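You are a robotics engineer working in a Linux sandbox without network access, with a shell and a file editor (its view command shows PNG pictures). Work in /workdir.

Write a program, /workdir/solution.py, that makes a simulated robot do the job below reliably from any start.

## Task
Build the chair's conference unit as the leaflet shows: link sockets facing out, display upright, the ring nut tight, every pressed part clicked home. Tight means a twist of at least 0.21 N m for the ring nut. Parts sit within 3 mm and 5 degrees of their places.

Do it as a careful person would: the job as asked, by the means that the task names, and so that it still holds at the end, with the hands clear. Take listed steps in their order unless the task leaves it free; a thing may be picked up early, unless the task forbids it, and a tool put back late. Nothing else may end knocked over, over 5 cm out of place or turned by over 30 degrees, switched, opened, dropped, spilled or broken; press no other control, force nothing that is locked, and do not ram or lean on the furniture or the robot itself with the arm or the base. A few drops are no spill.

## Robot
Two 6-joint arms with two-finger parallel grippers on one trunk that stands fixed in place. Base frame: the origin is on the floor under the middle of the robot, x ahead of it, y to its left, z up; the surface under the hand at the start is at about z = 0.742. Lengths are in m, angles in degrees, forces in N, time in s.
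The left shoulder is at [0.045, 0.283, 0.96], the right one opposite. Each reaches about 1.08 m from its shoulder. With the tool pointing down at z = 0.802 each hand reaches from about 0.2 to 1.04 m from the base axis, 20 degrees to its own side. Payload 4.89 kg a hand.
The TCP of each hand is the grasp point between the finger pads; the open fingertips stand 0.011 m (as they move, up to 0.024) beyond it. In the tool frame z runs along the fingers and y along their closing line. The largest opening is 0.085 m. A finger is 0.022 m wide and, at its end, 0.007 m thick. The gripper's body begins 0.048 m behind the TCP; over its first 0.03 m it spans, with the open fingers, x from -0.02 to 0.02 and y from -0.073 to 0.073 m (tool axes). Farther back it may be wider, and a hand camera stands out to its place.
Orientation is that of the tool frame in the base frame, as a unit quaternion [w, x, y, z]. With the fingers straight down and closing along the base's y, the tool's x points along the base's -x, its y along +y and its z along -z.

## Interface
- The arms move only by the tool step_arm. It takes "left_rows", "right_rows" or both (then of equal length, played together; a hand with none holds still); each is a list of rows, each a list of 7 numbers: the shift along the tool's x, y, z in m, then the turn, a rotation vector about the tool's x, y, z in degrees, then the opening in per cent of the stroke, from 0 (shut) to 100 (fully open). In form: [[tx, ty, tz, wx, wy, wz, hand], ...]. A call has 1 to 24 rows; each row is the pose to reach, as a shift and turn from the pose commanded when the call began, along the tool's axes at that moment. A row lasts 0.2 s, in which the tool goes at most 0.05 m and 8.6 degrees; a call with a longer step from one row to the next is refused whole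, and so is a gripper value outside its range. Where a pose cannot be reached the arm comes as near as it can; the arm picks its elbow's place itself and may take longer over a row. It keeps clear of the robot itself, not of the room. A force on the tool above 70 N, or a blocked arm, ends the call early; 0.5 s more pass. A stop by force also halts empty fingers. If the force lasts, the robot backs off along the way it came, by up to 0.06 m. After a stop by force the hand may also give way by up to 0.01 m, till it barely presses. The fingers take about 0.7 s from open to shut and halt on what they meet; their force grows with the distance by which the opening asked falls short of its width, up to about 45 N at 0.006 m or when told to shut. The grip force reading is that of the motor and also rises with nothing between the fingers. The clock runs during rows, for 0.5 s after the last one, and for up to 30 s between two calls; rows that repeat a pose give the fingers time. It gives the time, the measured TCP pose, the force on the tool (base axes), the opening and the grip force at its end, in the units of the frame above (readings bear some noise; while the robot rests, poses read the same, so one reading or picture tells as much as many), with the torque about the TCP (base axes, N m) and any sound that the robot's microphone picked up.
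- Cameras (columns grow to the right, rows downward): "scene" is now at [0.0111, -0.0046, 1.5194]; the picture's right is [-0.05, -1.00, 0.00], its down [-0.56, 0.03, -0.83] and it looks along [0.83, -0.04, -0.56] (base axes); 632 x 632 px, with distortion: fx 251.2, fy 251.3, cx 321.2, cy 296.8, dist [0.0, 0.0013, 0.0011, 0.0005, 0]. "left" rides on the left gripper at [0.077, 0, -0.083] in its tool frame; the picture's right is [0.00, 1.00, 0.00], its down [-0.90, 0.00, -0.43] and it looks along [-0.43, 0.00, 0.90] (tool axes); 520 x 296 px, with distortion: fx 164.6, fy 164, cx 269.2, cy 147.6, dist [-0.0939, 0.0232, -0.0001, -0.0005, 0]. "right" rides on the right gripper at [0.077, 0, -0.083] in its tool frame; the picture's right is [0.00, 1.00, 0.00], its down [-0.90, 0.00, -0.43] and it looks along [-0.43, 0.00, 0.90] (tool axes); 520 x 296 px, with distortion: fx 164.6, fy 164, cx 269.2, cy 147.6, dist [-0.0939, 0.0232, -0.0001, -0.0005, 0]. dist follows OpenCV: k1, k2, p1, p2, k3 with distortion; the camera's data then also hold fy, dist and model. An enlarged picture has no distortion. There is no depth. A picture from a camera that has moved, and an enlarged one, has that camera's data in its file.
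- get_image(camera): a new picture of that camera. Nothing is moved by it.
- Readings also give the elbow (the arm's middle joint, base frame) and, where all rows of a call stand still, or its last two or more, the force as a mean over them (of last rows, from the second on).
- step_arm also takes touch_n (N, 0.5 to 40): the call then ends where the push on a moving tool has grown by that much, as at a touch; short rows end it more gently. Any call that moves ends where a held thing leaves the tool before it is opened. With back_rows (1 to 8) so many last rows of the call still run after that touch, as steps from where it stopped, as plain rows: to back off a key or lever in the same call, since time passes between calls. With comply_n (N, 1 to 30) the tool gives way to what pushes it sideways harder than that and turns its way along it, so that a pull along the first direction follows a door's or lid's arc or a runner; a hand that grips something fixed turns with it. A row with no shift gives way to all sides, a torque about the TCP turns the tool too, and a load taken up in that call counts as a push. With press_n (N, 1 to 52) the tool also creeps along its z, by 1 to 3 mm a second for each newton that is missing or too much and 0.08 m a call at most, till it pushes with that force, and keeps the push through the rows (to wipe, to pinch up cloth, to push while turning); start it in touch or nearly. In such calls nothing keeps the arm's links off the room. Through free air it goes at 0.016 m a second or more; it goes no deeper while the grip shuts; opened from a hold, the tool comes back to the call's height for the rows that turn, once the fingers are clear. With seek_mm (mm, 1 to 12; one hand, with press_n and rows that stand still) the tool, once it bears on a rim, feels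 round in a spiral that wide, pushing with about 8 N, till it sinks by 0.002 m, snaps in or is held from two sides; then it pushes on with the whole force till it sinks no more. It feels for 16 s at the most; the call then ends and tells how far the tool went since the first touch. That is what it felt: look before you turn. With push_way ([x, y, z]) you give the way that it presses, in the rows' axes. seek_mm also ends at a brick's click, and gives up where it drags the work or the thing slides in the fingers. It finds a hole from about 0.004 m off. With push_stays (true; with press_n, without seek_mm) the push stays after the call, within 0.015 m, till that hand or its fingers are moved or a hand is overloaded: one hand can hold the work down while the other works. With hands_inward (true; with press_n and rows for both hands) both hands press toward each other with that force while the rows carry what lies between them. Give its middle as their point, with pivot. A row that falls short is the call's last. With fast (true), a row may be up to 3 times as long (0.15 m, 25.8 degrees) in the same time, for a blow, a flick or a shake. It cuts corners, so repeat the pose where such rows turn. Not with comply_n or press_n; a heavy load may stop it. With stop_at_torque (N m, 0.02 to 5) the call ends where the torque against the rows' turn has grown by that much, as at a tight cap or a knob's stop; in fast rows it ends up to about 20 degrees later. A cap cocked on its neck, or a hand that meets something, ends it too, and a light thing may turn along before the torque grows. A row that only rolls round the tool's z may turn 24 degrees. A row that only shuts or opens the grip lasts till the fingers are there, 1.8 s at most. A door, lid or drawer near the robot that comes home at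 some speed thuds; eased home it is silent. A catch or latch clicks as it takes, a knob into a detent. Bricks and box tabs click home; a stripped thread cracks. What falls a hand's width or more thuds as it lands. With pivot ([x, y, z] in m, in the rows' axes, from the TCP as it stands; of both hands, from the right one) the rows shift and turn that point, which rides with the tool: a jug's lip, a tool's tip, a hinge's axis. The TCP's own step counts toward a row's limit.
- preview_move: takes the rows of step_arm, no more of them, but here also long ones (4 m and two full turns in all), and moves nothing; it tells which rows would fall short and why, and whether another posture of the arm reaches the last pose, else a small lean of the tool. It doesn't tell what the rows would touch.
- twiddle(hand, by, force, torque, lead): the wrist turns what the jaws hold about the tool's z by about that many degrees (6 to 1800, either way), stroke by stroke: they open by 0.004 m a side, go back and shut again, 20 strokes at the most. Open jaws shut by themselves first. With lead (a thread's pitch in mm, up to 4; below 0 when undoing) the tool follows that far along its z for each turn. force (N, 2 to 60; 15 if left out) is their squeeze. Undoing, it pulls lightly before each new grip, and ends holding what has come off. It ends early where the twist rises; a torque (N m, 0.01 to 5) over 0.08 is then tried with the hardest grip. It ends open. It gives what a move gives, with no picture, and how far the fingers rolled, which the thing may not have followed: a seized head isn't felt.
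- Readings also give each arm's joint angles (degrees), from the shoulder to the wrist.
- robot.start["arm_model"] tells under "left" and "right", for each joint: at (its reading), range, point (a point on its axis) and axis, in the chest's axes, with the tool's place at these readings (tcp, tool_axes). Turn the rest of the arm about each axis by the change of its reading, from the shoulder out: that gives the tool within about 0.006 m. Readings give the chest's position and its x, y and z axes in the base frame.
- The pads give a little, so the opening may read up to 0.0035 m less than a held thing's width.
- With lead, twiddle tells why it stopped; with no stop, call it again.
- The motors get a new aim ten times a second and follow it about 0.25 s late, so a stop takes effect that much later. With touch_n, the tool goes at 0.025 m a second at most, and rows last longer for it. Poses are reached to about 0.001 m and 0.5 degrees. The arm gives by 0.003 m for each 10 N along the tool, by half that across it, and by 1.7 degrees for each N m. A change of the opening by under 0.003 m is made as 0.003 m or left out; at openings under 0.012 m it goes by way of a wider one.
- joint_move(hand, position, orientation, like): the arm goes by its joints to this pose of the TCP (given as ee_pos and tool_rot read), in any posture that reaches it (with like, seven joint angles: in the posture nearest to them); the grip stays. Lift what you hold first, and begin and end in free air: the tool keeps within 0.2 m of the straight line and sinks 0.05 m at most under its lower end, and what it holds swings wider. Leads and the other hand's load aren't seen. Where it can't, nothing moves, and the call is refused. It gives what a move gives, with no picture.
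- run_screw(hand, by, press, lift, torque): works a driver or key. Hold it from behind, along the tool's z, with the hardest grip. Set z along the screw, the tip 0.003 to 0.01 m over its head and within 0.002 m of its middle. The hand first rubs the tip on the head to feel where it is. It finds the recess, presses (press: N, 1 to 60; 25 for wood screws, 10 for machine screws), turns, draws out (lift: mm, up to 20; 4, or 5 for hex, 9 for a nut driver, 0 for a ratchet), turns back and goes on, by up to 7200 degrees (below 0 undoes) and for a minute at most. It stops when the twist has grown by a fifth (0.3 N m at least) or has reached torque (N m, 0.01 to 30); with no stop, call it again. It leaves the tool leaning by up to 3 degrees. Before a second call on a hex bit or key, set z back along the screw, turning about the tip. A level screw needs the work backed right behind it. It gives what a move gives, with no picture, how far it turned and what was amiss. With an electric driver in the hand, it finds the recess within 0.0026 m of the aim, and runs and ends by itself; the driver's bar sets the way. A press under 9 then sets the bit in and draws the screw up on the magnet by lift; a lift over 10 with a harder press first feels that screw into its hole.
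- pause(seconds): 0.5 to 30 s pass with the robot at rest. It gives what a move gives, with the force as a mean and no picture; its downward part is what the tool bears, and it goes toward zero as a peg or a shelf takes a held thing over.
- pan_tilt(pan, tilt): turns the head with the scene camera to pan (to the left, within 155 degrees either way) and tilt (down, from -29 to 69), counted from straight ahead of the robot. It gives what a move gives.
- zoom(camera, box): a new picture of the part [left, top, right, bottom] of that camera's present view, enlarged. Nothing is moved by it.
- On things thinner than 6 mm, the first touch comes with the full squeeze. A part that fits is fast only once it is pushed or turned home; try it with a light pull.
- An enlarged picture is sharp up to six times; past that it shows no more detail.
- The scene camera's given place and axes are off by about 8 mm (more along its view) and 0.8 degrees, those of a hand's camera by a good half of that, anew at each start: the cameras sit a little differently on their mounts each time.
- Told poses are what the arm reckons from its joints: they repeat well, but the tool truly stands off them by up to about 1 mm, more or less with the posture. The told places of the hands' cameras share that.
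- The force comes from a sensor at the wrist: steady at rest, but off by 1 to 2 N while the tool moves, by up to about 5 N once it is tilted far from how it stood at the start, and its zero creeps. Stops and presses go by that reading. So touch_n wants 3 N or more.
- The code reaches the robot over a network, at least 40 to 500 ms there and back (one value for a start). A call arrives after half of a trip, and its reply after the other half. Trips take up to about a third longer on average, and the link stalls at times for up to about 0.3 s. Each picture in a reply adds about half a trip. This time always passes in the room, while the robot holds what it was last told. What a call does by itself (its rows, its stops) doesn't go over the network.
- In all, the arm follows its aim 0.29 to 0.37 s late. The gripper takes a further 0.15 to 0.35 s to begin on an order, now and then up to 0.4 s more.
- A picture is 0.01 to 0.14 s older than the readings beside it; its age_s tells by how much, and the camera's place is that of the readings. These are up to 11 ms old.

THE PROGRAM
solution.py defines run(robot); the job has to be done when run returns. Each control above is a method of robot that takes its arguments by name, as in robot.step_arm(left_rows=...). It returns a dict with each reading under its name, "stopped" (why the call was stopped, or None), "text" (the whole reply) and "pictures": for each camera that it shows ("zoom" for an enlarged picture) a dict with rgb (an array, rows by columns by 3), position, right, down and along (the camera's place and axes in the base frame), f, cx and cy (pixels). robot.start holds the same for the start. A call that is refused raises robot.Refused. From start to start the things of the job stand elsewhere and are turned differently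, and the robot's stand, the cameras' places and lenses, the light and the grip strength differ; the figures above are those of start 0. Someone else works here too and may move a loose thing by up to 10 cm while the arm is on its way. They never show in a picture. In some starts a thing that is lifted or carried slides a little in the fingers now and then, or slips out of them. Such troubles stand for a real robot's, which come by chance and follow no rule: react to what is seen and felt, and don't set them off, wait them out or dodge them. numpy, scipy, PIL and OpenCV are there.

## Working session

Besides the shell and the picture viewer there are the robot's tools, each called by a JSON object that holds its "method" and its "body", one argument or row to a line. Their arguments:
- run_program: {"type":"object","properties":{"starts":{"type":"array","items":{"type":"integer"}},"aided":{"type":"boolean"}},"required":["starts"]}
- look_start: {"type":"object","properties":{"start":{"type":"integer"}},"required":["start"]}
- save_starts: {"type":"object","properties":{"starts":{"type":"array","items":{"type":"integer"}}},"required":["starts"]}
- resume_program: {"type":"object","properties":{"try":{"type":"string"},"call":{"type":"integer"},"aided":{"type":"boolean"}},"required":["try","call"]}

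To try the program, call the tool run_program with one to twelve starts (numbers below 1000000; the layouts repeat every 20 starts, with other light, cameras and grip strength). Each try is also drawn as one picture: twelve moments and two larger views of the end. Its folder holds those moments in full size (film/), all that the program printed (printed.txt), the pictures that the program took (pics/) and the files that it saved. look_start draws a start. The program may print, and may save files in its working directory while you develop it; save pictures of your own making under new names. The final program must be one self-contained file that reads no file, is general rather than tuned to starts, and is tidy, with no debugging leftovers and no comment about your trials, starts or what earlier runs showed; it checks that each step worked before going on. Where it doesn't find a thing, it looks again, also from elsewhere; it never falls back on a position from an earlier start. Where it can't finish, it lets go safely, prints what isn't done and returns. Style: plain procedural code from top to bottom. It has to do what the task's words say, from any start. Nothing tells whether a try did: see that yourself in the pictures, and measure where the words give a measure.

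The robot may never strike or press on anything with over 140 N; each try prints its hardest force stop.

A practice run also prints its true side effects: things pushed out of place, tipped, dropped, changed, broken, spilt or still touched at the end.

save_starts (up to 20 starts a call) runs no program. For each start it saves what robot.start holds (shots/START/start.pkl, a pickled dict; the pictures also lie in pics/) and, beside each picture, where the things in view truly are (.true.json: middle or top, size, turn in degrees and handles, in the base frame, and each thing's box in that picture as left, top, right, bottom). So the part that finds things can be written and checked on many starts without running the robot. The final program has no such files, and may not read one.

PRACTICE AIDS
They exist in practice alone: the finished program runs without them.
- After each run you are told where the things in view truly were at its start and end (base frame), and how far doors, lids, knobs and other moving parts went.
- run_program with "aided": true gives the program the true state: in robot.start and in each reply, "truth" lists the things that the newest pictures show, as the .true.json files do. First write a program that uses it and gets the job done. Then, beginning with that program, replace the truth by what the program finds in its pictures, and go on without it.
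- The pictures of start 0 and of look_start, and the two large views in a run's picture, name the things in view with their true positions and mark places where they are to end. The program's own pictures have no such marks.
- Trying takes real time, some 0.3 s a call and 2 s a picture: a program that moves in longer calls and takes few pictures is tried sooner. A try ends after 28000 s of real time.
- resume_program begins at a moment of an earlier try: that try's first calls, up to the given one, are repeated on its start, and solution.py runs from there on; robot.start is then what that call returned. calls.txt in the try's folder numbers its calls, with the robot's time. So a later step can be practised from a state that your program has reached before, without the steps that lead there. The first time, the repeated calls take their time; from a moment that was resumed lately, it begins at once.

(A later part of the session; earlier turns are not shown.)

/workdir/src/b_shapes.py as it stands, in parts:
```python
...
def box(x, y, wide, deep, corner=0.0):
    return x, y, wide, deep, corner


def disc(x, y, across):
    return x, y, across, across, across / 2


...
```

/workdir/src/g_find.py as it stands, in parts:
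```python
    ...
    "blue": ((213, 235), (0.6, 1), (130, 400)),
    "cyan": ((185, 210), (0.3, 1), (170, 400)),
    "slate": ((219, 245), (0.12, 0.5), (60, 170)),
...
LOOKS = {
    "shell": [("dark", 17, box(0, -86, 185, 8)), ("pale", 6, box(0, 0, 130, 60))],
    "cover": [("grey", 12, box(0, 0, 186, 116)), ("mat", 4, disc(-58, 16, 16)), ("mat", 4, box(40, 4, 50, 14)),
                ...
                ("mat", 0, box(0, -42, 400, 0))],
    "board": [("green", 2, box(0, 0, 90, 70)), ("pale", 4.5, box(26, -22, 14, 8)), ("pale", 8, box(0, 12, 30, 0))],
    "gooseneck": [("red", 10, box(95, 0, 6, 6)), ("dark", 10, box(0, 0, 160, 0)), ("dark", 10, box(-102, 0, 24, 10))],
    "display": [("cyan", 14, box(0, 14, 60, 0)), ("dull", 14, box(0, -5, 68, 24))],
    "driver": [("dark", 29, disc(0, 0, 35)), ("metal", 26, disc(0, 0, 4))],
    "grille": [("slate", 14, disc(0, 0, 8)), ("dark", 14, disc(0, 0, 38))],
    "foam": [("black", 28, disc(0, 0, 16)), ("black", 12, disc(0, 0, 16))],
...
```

```bash
cd /workdir; python3 - <<'EOF'
s=open('src/g_find.py').read()
s=s.replace('''"cyan": ((185, 210), (0.3, 1), (170, 400))''','''"cyan": ((185, 207), (0.39, 1), (190, 400))''')
s=s.replace('''[("dark", 17, box(0, -86, 185, 8)), ("pale", 6, box(0, 0, 130, 60))]''','''[("dull", 20, box(0, -82, 185, 22)), ("pale", 6, box(12, -6, 68, 22))]''')
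s=s.replace('''[("green", 2, box(0, 0, 90, 70)), ("pale", 4.5, box(26, -22, 14, 8)), ("pale", 8, box(0, 12, 30, 0))]''','''[("green", 2, box(0, -15, 91, 41)), ("pale", 4.5, box(26, -22, 14, 8)), ("pale", 11, box(0, 14, 30, 0))]''')
s=s.replace('''("dark", 14, disc(0, 0, 38))''','''("dim", 14, disc(0, 0, 38))''').replace('''    "dull":''','''    "dim": ((-60, 300), (0, 0.5), (0, 135)),
    "dull":''')
open('src/g_find.py','w').write(s)
EOF
export OMP_NUM_THREADS=1 OPENBLAS_NUM_THREADS=1; (python3 dev/t13.py 12 2>&1 | sed 's/np.float64//g' > /tmp/hand.txt) & python3 dev/t13.py 0 2>&1 | sed 's/np.float64//g' | grep -v 's$' | awk '!/like/ || $(NF-3)<0.55'; cp pics/m.png pics/m1.png; wait; cat /tmp/hand.txt | grep -v 's$' | grep -v like | tr '|' '\n' | grep -E 'MISS|[0-9]{2,}\.[0-9 ].*\] \[' | cut -c1-100; grep -h -A12 "HOVER" runs/00[68]*/printed.txt | cut -c1-130 | head -120
```

```text
20 | 0 | 3.8s | MISS leaflet []
23 | 0 | 3.7s | MISS leaflet []
29 | 0 | 3.6s | MISS leaflet [((0.41), 0.61), ((0.36), 0.54), ((0.34), 0.8), ((0.3), 0.53), ((0.29), 0.43)] | MISS display []
31 | 0 | 4.4s | MISS leaflet [((0.46), 0.59), ((0.39), 0.78), ((0.32), 0.46)]
33 | 0 | 4.2s | blue key [  0.4   0.2 179.4] [((1.0), 0.87)]
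39 | 0 | 3.6s | MISS leaflet [((0.29), 0.42)] | MISS display []
shell       like 0.58 1.00 share 0.78 0.84 merit min 0.43 rival max 0.64
grille      like 1.00 1.00 share 0.69 0.79 merit min 0.48 rival max 0.21
ballast     like 0.80 1.00 share 0.78 0.88 merit min 0.49 rival max 0.34
leaflet     like 0.62 1.00 share 0.75 0.94 merit min 0.51 rival max 0.46
 MISS display [((0.3), 0.63)]
 MISS green key [((0.49), 0.72), ((0.47), 0.4), ((0.47), 0.44), ((0.45), 0.48), ((0.43), 0.59), ((0.
 MISS socket 2 []
 driver [  57.8 -329.8   38. ] [((0.59), 0.79), ((0.52), 0.39), ((0.46), 0.53), ((0.45), 0.57), ((0.
 MISS grille []
 MISS display [((0.33), 0.9)]
 MISS display []
 blue key [  0.4   0.5 179.2] [((1.0), 0.92)]
 ballast [-346.  -117.1  -60.4] [((0.68), 0.35), ((0.68), 0.29), ((0.65), 0.83), ((0.61), 0.2), ((0.
 MISS display []
HOVER driver span (np.float64(796.035476979506), np.float64(49.80967475104942))
  hover          t=59.2 F [ 0.3 -0.1 -0.1] T [0.05, 0.15, -0.01] gap 44.7 gf 41.8 
  in hand [-0.15 -0.56  0.42  0.94  0.15 -0.  ] 0.6160714285714286
  shell [ 0.33  0.46  0.81 -0.03 -0.02  0.03] 0.8396793587174348
  start part-seat [-0.02 -0.15 11.74  0.2  -0.12 -0.06]
  start          t=61.0 F [0.7 0.5 0.4] T [-0.02, 0.22, -0.05] gap 44.7 gf 42.2 
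  touch part-seat [-0.15  0.06  0.81 -0.25  0.24  0.05]
  touch          t=64.5 F [-0.1 -0.5  3.4] T [-0.02, 0.18, -0.03] gap 44.7 gf 42.7 
  press10 part-seat [-0.31  0.14  0.63  0.01  0.21 -0.09]
  press10        t=66.8 F [-2.2 -2.  10.5] T [-0.12, 0.14, -0.07] gap 44.7 gf 42.2 
  press25 part-seat [-0.72  0.34  0.45  0.31  0.51 -0.04]
  press25        t=69.1 F [-6.7 -2.8 24.2] T [-0.13, 0.21, -0.07] gap 44.7 gf 42.1 
  open           t=71.5 F [-0.6 -1.8 -0.2] T [-0.03, 0.15, -0.04] gap 50.8 gf 0.1 
--
HOVER ballast span (np.float64(791.4374684752028), np.float64(51.68074577259379))
  hover          t=87.5 F [ 0.  -0.5 -1.8] T [0.09, 0.07, 0.03] gap 48.1 gf 44.2 
  in hand [ 0.45  1.29 -0.65  0.02 -0.02 -0.04] 0.6142857142857143
  shell [-0.32 -0.17  0.06  0.02  0.02  0.04] 0.6443418013856813
  start part-seat [0.29 0.28 9.6  0.32 0.08 0.  ]
  start          t=89.5 F [ 1.1 -0.1 -1.5] T [0.05, 0.23, 0.0] gap 48.1 gf 44.4 
  touch part-seat [ 0.32  0.67  4.89  0.2   0.07 -0.11]
  touch          t=92.2 F [ 0.2  0.2 -1.3] T [-0.01, 0.11, 0.01] gap 48.1 gf 44.2 stopped in row 10 (right hand): the force on the
  press10 part-seat [ 1.16  1.37  4.09  0.3   0.22 -0.23]
  press10        t=94.5 F [-2.4 -4.4  7.4] T [0.04, -0.07, -0.04] gap 48.1 gf 44.7 
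  press25 part-seat [ 1.23  1.47 -1.2   0.41  0.26 -0.34]
  press25        t=96.8 F [-5.9 -7.3 24.7] T [-0.24, 0.21, -0.04] gap 48.1 gf 44.3 
  open           t=99.1 F [ 0.3 -0.2  0.9] T [0.05, 0.1, 0.02] gap 54.5 gf 0.1 
--
HOVER socket 1 span (np.float64(810.5306622276139), np.float64(45.49742184929476))
  hover          t=114.4 F [-0.3  0.4  0. ] T [-0.07, 0.01, 0.01] gap 22.0 gf 44.8 
  in hand [ 0.15  0.45  0.2   1.18 -0.02  0.05] 0.7540983606557377
  shell [ 0.41 -0.28 -0.15 -0.    0.02 -0.05] 0.7830882352941176
  start part-seat [ 0.3   0.02  9.57  0.24 -0.37 -0.15]
  start          t=116.5 F [ 0.2 -0.1  0.5] T [0.03, 0.09, 0.02] gap 22.0 gf 44.3 
  touch part-seat [-0.45  0.34  0.85 -0.01  0.16 -0.08]
  touch          t=119.9 F [0.2 0.4 1.7] T [-0.07, 0.09, 0.0] gap 22.0 gf 45.4 stopped in row 12 (right hand): the force on the to
  press10 part-seat [-0.56  0.51  0.77  0.27 -0.   -0.23]
  press10        t=122.2 F [-1.5 -0.6 10.2] T [-0.17, 0.03, -0.02] gap 22.0 gf 44.6 
  press25 part-seat [-0.79  0.84  0.71  0.61  0.05  0.  ]
  press25        t=124.6 F [-7.9 -4.2 26. ] T [-0.32, 0.03, 0.07] gap 22.0 gf 44.6 
  open           t=126.7 F [-0.1 -0.3  0.2] T [0.02, 0.02, 0.01] gap 27.5 gf 0.1 
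--
HOVER socket 2 span (np.float64(740.8699743726772), np.float64(44.36880600925944))
  hover          t=143.0 F [ 0.4 -0.3  0.2] T [0.07, 0.16, 0.03] gap 22.0 gf 45.1 
  in hand [ 0.38  0.67  0.93  0.37 -0.04  0.21] 0.578125
  shell [-0.16 -0.04  0.04  0.   -0.   -0.  ] 0.7864173228346457
  start part-seat [-0.02  0.35 10.14  0.23 -0.08 -0.07]
  start          t=145.1 F [0.9 0.4 0.3] T [-0.03, 0.2, -0.04] gap 22.0 gf 45.1 
  touch part-seat [-0.03  0.7   1.24  0.21  0.03 -0.05]
  touch          t=148.2 F [2.3 0.  3.7] T [0.03, 0.08, 0.0] gap 22.0 gf 44.7 
  press10 part-seat [-0.09  0.64  1.16  0.34  0.06 -0.07]
  press10        t=150.5 F [ 1.3 -0.5 10.6] T [0.0, 0.09, -0.04] gap 22.0 gf 44.5 
  press25 part-seat [-0.21  0.72  1.11  0.56  0.11 -0.06]
  press25        t=152.8 F [-2.4 -3.  25.3] T [-0.1, 0.24, 0.0] gap 22.0 gf 44.3 
  open           t=155.2 F [0.3 0.  0.7] T [0.01, 0.15, 0.0] gap 27.5 gf 0.3 
--
HOVER board span (np.float64(745.7941328145159), np.float64(4.8022409153352825))
  hover          t=176.2 F [-0.2  0.2  0.6] T [-0.04, 0.0, 0.0] gap 28.1 gf 44.9 
  in hand [-0.93 -0.31 -1.64  2.68  0.18 -0.05] 0.856
  shell [-0.4   0.24 -0.42  0.02  0.    0.14] 0.6083213773314203
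  start part-seat [ 0.37 -0.15 13.65  0.31 -0.41 -0.31]
  start          t=178.0 F [-0.1  0.   0.2] T [0.0, -0.01, 0.0] gap 28.1 gf 45.1 
  touch part-seat [-0.96 -0.61  2.07 -0.29  0.14 -0.02]
  touch          t=181.5 F [-0.2  0.2 -0.2] T [0.0, 0.0, -0.01] gap 28.1 gf 44.8 stopped in row 14 (left hand): the force on the t
  press10 part-seat [-1.   -0.42  0.14 -0.2   0.28 -0.01]
  press10        t=183.8 F [-3.   4.2  9.2] T [0.03, 0.09, -0.01] gap 28.1 gf 44.4 
  press25 part-seat [-1.03 -0.27 -0.13  0.02  0.33 -0.01]
  press25        t=186.1 F [-8.1  6.9 24.3] T [0.02, 0.09, 0.02] gap 28.1 gf 44.5 
  open           t=188.5 F [-0.3  0.2  0.5] T [-0.05, -0.04, 0.01] gap 33.6 gf 0.1 
--
HOVER display span (np.float64(745.8423425007247), np.float64(4.619650330589209))
  hover          t=206.5 F [-0.8 -0.1  0. ] T [0.0, -0.1, 0.03] gap 76.0 gf 44.0 
  in hand [-1.36 -0.99 -0.32  0.31  0.1   0.08] 0.946969696969697
  shell [ 0.26  0.61  0.2   0.   -0.01  0.06] 0.6924564796905223
  start part-seat [ 0.28  0.17 10.97  0.5  -0.1  -0.49]
  start          t=208.6 F [-1.   0.   0.4] T [-0.02, -0.12, 0.02] gap 76.0 gf 44.3 
  touch part-seat [ 0.51  0.09  6.67  0.04 -0.25  0.11]
  touch          t=210.9 F [-0.2 -0.2  0.9] T [0.01, -0.06, 0.01] gap 76.0 gf 44.3 stopped in row 9 (left hand): the force on the 
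  press10 part-seat [-0.6  -0.04  5.57  0.11 -0.01  0.13]
  press10        t=213.3 F [-3.3  3.5  9.4] T [0.05, -0.02, -0.01] gap 76.0 gf 44.2 
  press25 part-seat [-0.99 -0.26  3.67  0.37 -0.07  0.1 ]
  press25        t=215.6 F [-7.6  5.7 24.5] T [0.09, 0.09, 0.02] gap 76.0 gf 44.5 
  press45 part-seat [ -1.12   2.66 -12.53   1.29   0.02   0.08]
--
HOVER cover span (np.float64(754.3157784859245), np.float64(8.350469056402597))
  hover          t=306.8 F [-0.8  0.1 -0.6] T [0.0, -0.1, 0.01] gap 36.8 gf 43.0 
  in hand [-0.65 -1.87  0.1  -0.04 -0.07  1.44] 0.9504950495049505
  shell [-0.3   0.56 -0.06  0.    0.    0.27] 0.22916666666666666
  start part-seat [-0.02 -0.45 23.85  0.06  0.01 -0.29]
  start          t=308.6 F [-0.8  0.4 -0.7] T [-0.05, -0.12, 0.0] gap 36.8 gf 43.5 
  touch part-seat [-0.34 -0.94  6.64 -0.01 -0.23 -0.31]
  touch          t=313.4 F [-1.   1.  -0.1] T [-0.02, -0.07, -0.05] gap 36.8 gf 42.8 stopped in row 20 (left hand): the force on t
  open           t=314.9 F [-0.7  0.2  0.9] T [-0.03, -0.07, 0.01] gap 42.0 gf 0.1 
  up             t=316.8 F [-0.2 -0.3  0.4] T [0.04, -0.01, 0.0] gap 42.0 gf 0.0 
  CHECK shell [ 0.2   0.2  -0.44  0.01  0.02 -0.41] 0.3662153449387492 part [ 0.57 -0.26  4.08 -0.33 -0.05  0.24] 0.93181818181818
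  TRUE cover [ 0.   -0.15  4.    0.    0.    0.  ]
  over           t=319.6 F [-0.4  0.   0.7] T [-0.01, -0.03, 0.02] gap 0.0 gf 32.7 
--
HOVER grille span (np.float64(798.4302610198604), np.float64(49.74427098381538))
  hover          t=364.7 F [ 0.5 -0.9  0.3] T [0.12, 0.15, 0.05] gap 0.0 gf 32.2 
  in hand [ 0.2  -0.16 -0.11  0.23  0.01 -0.  ] 0.1388888888888889
  shell [ 0.07  0.22  0.54 -0.01  0.04 -0.34] 0.4605263157894737
  start part-seat [ 0.17  0.71  9.95 -0.27  0.16  0.  ]
  start          t=366.6 F [ 0.4 -0.2  0.3] T [0.05, 0.15, 0.02] gap 0.0 gf 31.2 
  touch part-seat [-0.17 -0.33 -1.33 -0.07 -0.19  0.14]
  touch          t=369.7 F [1.  0.9 1.2] T [-0.05, 0.25, -0.08] gap 0.0 gf 33.2 
  open           t=373.1 F [0.7 0.6 4.1] T [-0.08, 0.21, -0.01] gap 60.0 gf 0.3 
  up             t=375.1 F [ 0.6 -0.3  0.9] T [0.07, 0.21, 0.0] gap 60.0 gf 0.0 
  CHECK shell [-0.28 -0.33  0.04 -0.    0.03 -0.35] 0.5872093023255814 part [ 0.17  1.67 -5.84  0.01 -0.16  0.  ] 0.51773049645390
  TRUE grille [291.4   44.14 -30.     0.     0.    23.  ]
  over           t=377.1 F [ 0.2 -0.4  1.1] T [0.1, 0.17, 0.04] gap 0.0 gf 35.5 
--
HOVER nut span (np.float64(722.4455176704842), np.float64(43.193549534952204))
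  hover          t=421.3 F [ 0.  -0.6  0.5] T [0.11, 0.08, 0.04] gap 29.6 gf 45.0 
  in hand [ 0.41  0.3   0.32  1.45 -0.01  0.  ] 0.48322147651006714
  shell [ 0.04 -0.24 -0.57 -0.01  0.01  0.24] 0.47406340057636887
  start part-seat [ 0.17  0.04 19.96 -0.33  0.06  0.14]
  start          t=423.1 F [0.8 0.  0.6] T [0.02, 0.18, 0.0] gap 29.6 gf 44.7 
  touch part-seat [-0.03  0.03 10.86 -0.33  0.06  0.14]
  touch          t=426.1 F [0.3 0.  1.2] T [0.0, 0.12, 0.01] gap 29.3 gf 45.3 stopped in row 12 (right hand): the force on the too
```

```bash
cd /workdir; python3 - <<'EOF'
s=open('src/g_find.py').read()
s=s.replace('''"cyan": ((185, 207), (0.39, 1), (190, 400))''','''"cyan": ((180, 214), (0.22, 1), (170, 400))''')
s=s.replace('''[("cyan", 14, box(0, 14, 60, 0)), ("dull", 14, box(0, -5, 68, 24))]''','''[("dull", 14, box(0, -5, 68, 24)), ("cyan", 14, box(0, 14, 56, 0)), ("dim", 14, box(0, 19.3, 30, 0))]''')
s=s.replace('''"dim": ((-60, 300), (0, 0.5), (0, 135))''','''"dim": ((-60, 300), (0, 0.6), (0, 150))''')
open('src/g_find.py','w').write(s)
EOF
export OMP_NUM_THREADS=1 OPENBLAS_NUM_THREADS=1; (python3 dev/t13.py 1 2>&1 | sed 's/np.float64//g' > /tmp/hand.txt) & python3 dev/t13.py 0 2>&1 | sed 's/np.float64//g' | grep -E 'display|shell|grille'; wait; cat /tmp/hand.txt | tr '|' '\n' | grep display | cut -c1-100; cat runs/008*/printed.txt runs/009*/printed.txt runs/011*/printed.txt | grep -E "HOVER|push|start|POKE|in hand|TRUE" | sed 's/  */ /g' | cut -c1-105 | awk '/push/ && $0 !~ /heard/ {n++; if (n%2) next} {print}' | head -130
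```

```text
shell       like 0.58 1.00 share 0.78 0.84 merit min 0.43 rival max 0.64
display     like 0.68 1.00 share 0.93 0.99 merit min 0.65 rival max 0.00
grille      like 1.00 1.00 share 0.70 0.79 merit min 0.49 rival max 0.00
 MISS display [((0.48), 0.48), ((0.41), 0.64)]
 display [-0.3 -4.5 -0.4] [((1.0), 0.73)]
 display [7.  0.2 0.2] [((0.47), 0.84), ((0.33), 0.69)]
 display [ 0.4 -2.  -4.3] [((1.0), 0.67), ((0.51), 0.66)]
display     like 0.39 0.85 share 0.62 0.90 merit min 0.29 rival max 0.22
HOVER cover span (np.float64(754.3157784859245), np.float64(8.350469056402597))
 in hand [-0.65 -1.87 0.1 -0.04 -0.07 1.44] 0.9504950495049505
 start part-seat [-0.02 -0.45 23.85 0.06 0.01 -0.29]
 start t=308.6 F [-0.8 0.4 -0.7] T [-0.05, -0.12, 0.0] gap 36.8 gf 43.5 
 TRUE cover [ 0. -0.15 4. 0. 0. 0. ]
 z 4.96 push t=323.4 F [-1.4 0.4 5.8] T [0.01, 0.03, 0.01] gap 0.0 gf 34.9 
 z 4.86 push t=325.6 F [-2.3 1.1 11.1] T [0.0, 0.12, 0.0] gap 0.0 gf 35.3 
 z 4.86 push t=327.9 F [-3.8 1.4 15.7] T [0.06, 0.13, -0.02] gap 0.0 gf 35.2 
 z 4.86 push t=330.1 F [-4.8 2.1 20.9] T [0.06, 0.23, 0.02] gap 0.0 gf 34.8 
 z 4.76 push t=332.4 F [-6.1 2.6 25.8] T [0.08, 0.26, -0.01] gap 0.0 gf 34.8 
 z 4.76 push t=334.6 F [-7.1 3. 31. ] T [0.11, 0.35, 0.0] gap 0.0 gf 35.1 
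 z 4.76 push t=336.8 F [-8.2 3.3 36.1] T [0.16, 0.42, 0.0] gap 0.0 gf 34.9 
 z 4.76 push t=339.0 F [-6.7 3.6 40.3] T [0.12, 0.4, -0.04] gap 0.0 gf 34.5 
 z 4.76 push t=341.3 F [-7.9 3.6 45.2] T [0.19, 0.42, -0.03] gap 0.0 gf 34.9 
 z 4.66 push t=343.5 F [-8.4 2.1 49.9] T [0.14, 0.53, 0.0] gap 0.0 gf 35.0 
 TRUE cover [ 0. -0.15 4. 0. 0. 0. ]
HOVER grille span (np.float64(798.4302610198604), np.float64(49.74427098381538))
 in hand [ 0.2 -0.16 -0.11 0.23 0.01 -0. ] 0.1388888888888889
 start part-seat [ 0.17 0.71 9.95 -0.27 0.16 0. ]
 start t=366.6 F [ 0.4 -0.2 0.3] T [0.05, 0.15, 0.02] gap 0.0 gf 31.2 
 TRUE grille [291.4 44.14 -30. 0. 0. 23. ]
 z -3.78 push t=380.2 F [ 0.2 -0.1 1.2] T [0.07, 0.17, 0.02] gap 0.0 gf 35.1 
 z -6.88 push t=382.6 F [0.6 0.4 0.9] T [0.0, 0.2, -0.03] gap 0.0 gf 36.1 
 z -8.98 push t=384.8 F [0.7 0.2 3. ] T [0.02, 0.16, -0.02] gap 0.0 gf 35.8 
 z -9.08 push t=387.0 F [-0.3 -0.7 8.6] T [0.0, 0.23, -0.02] gap 0.0 gf 34.8 
 z -9.08 push t=389.3 F [-1.4 -1.8 12.5] T [-0.04, 0.2, 0.02] gap 0.0 gf 34.8 
 z -9.08 push t=391.5 F [-2.7 -2.5 17. ] T [-0.08, 0.22, 0.03] gap 0.0 gf 34.6 
 z -9.18 push t=393.7 F [-4.2 -3.6 21.5] T [-0.1, 0.22, 0.0] gap 0.0 gf 35.1 
 z -9.18 push t=395.9 F [-5.3 -4.3 26. ] T [-0.16, 0.23, 0.0] gap 0.0 gf 34.3 
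 z -9.28 push t=398.1 F [-6.6 -5.4 30.8] T [-0.16, 0.26, -0.01] gap 0.0 gf 35.1 
 z -9.28 push t=400.3 F [-7.1 -6.4 35.3] T [-0.19, 0.34, 0.0] gap 0.0 gf 35.4 
 z -9.38 push t=402.6 F [-7.8 -7.4 39.8] T [-0.22, 0.27, 0.08] gap 0.0 gf 34.4 
 z -9.28 push t=404.8 F [-6.4 -7.6 43.9] T [-0.25, 0.18, 0.05] gap 0.0 gf 35.1 
 z -9.28 push t=407.0 F [-6.7 -8.6 48.3] T [-0.28, 0.28, 0.03] gap 0.0 gf 34.5 
 TRUE grille [292.3 44.56 -30. 0. 0. 23. ]
HOVER nut span (np.float64(722.4455176704842), np.float64(43.193549534952204))
 in hand [ 0.41 0.3 0.32 1.45 -0.01 0. ] 0.48322147651006714
 start part-seat [ 0.17 0.04 19.96 -0.33 0.06 0.14]
 start t=423.1 F [0.8 0. 0.6] T [0.02, 0.18, 0.0] gap 29.6 gf 44.7 
HOVER grille span 797 49
 in hand [ 0.18 -0.42 0.42 0.11 0.14 0. ] 0.72
 start [-0.09 0.29 6.53] give [ 0.19 -0.02 -1.04] F [0. 0. 0.] gap 54.5 
 push [-0.2 0.35 6.45] give [0.47 0.28 4.86] F [ 1.3 -0.7 7.5] gap 54.5 
 push [-0.28 0.45 6.39] give [ 0.52 0.58 10.76] F [ 0.7 0.2 16.5] gap 54.5 
 push [-0.29 0.49 6.4 ] give [ 0.22 0.6 16.72] F [-4.3 -2.3 25.9] gap 54.5 
 TRUE grille [ -0.17 -0.24 3. 0. 0. -21. ]
POKE
 push [-0.49 0.48 1.52] give [0.57 0.68 5.35] F [-0.1 -0.7 13.7] gap 0.0 
 push [-0.54 0.47 0.63] give [ 0.42 0.98 14.45] F [-2.2 -2.8 26.6] gap 0.0 heard: snap
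 TRUE grille [ -0.17 -0.24 2. 0. 0. -21. ]
HOVER nut span 728 -52
 in hand [ 0.78 0.16 0.63 -0.17 -0.11 0. ] 0.66
 start [-0.19 0.06 14.02] give [-0.09 0.12 0.02] F [0. 0. 0.] gap 29.6 
 push [-0.01 0.14 11.62] give [0.11 0.12 0.42] F [-0.2 0.6 0. ] gap 29.6 
 push [0.03 0.05 5.92] give [ 0.24 -0.1 0.4 ] F [ 0.9 0.3 -1.3] gap 29.3 
 TRUE nut [ 0.57 -0.55 1. 0. 0. 53. ]
HOVER knob span 779 -1
 in hand [ 0.46 0.69 0.03 0.68 -0. -0. ] 0.93
 start [ 0.05 0.18 10.1 ] give [ 0.16 0.02 -0.62] F [0. 0. 0.] gap 19.1 
 push [0.26 0.49 8.21] give [ 0.46 -0.08 0.48] F [ 1.2 -0.3 3.2] gap 19.1 
 push [0.61 0.84 2.5 ] give [ 0.41 -0.1 0.78] F [-1.9 -0.9 2.6] gap 19.1 
 push [0.64 0.68 1.33] give [0.99 0.22 5.58] F [-1.2 -1.6 9.6] gap 19.1 heard: snap
 TRUE knob [ 0.77 0.13 1. 0. 0. -15. ]
HOVER red key span 707 47
 in hand [ 0.17 0.04 0.39 0.35 0.03 -0.07] 0.96
 start [-0.4 0.7 8.19] give [0.52 0.07 0.13] F [0. 0. 0.] gap 44.1 
 push [-0.36 0.62 5.99] give [0.42 0.07 0.93] F [0. 0. 2.1] gap 44.1 
 push [ 0.17 -0.02 1.19] give [0.22 0.02 2.13] F [-0.4 -0.2 4.3] gap 44.1 heard: snap
 TRUE red key [-0.27 -1.15 1. 0. 0. -1. ]
HOVER blue key span 751 49
 in hand [ 0.28 0.15 0.58 0.19 0.01 -0.01] 0.98
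 start [ 0.36 -0.16 7.95] give [-0.3 -0.15 -0.04] F [0. 0. 0.] gap 24.1 
 push [ 0.31 -0.29 6.05] give [-0.4 -0.05 1.06] F [0.8 0.7 2.4] gap 24.1 
 push [ 0.18 -0.24 1.55] give [-0.57 -0.33 2.56] F [0.4 0.1 4.7] gap 24.1 heard: snap
 TRUE blue key [-0.35 -0.23 2. 0. 0. 0. ]
HOVER orange key span 743 4
 in hand [-0.01 0.2 0.41 0.5 0.04 -0. ] 0.96
 start [-0.08 0.09 8.1 ] give [-0.01 -0.04 0.06] F [0. 0. 0.] gap 16.8 
 push [-0.24 0.21 6.37] give [0.29 0.36 1.36] F [1.6 1. 1.9] gap 16.8 
 push [-0.35 0.21 2.08] give [-0.26 0.26 3.06] F [-0.7 -0.6 5. ] gap 16.8 heard: snap
 TRUE orange key [ -0.84 -0.52 2. 0. 0. -10. ]
 in hand [ 0.13 0.18 0.79 -0.45 -0.02 -0. ] 0.84
 in hand [ 0.16 0.25 0.79 -0.41 -0.05 -0. ] 0.92
HOVER gooseneck span 624 -4
 in hand [0.09 0.09 1.02 0.03 0. 0. ] 0.87
 start [ 0.73 -0.43 15.38] give [-0.03 -0.43 0.31] F [0. 0. 0.] gap 20.3 
 push [ 0.9 -0.27 12.29] give [ 0.17 -0.53 0.21] F [ 0.1 -0.1 0.2] gap 20.3 
 push [0.48 0.31 6.08] give [ 0.22 -0.2 0.01] F [1. 0.6 0.1] gap 20.3 
 push [0.58 0.36 2.35] give [-0.21 -0.48 2.21] F [0.3 0.4 4.2] gap 20.3 
 push [0.37 0.51 2.24] give [-0.23 -0.15 8.01] F [-2.1 -0.3 13.6] gap 20.3 
 push [0.39 0.83 2.03] give [ 0.69 0.05 13.61] F [-1.2 -0.3 22.3] gap 20.3 
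 push [0.24 0.75 1.1 ] give [ 1.07 0.27 18.61] F [-1.6 -1.2 28.9] gap 20.3 heard: snap
 TRUE gooseneck [ 0.57 -0.55 0. 0. 0. -46. ]
HOVER foam span 746 -5
 in hand [ 0.06 1.29 -0.76 -0. 0.02 0. ] 0.59
 start [ 0.57 -0.07 31.05] give [ 0.09 -0.26 0.04] F [0. 0. 0.] gap 25.5 
 push [ 0.39 0. 27.45] give [ 0.09 -0.06 -0.56] F [-0.7 0. 0.2] gap 25.5 
 push [ 0.24 0.44 22.56] give [0.74 0.34 0.54] F [0.1 0.2 1.3] gap 25.5 
 push [ 0.42 0.36 16.57] give [0.14 0.21 0.54] F [0.9 1.3 1.6] gap 25.5 
 push [ 0.38 0.55 10.05] give [0.27 0.16 0.04] F [-0.8 -0.4 0.6] gap 25.5 
 push [0.32 0.52 4.66] give [0.42 0.34 0.64] F [-0.8 1.7 0.9] gap 25.5 
 push [-0.08 0.68 -0.04] give [0.27 0.09 1.94] F [-0.2 -0.2 3.3] gap 25.5 heard: snap
 TRUE foam [ 0.99 -1.46 -1. 0. 0. 7. ]
```

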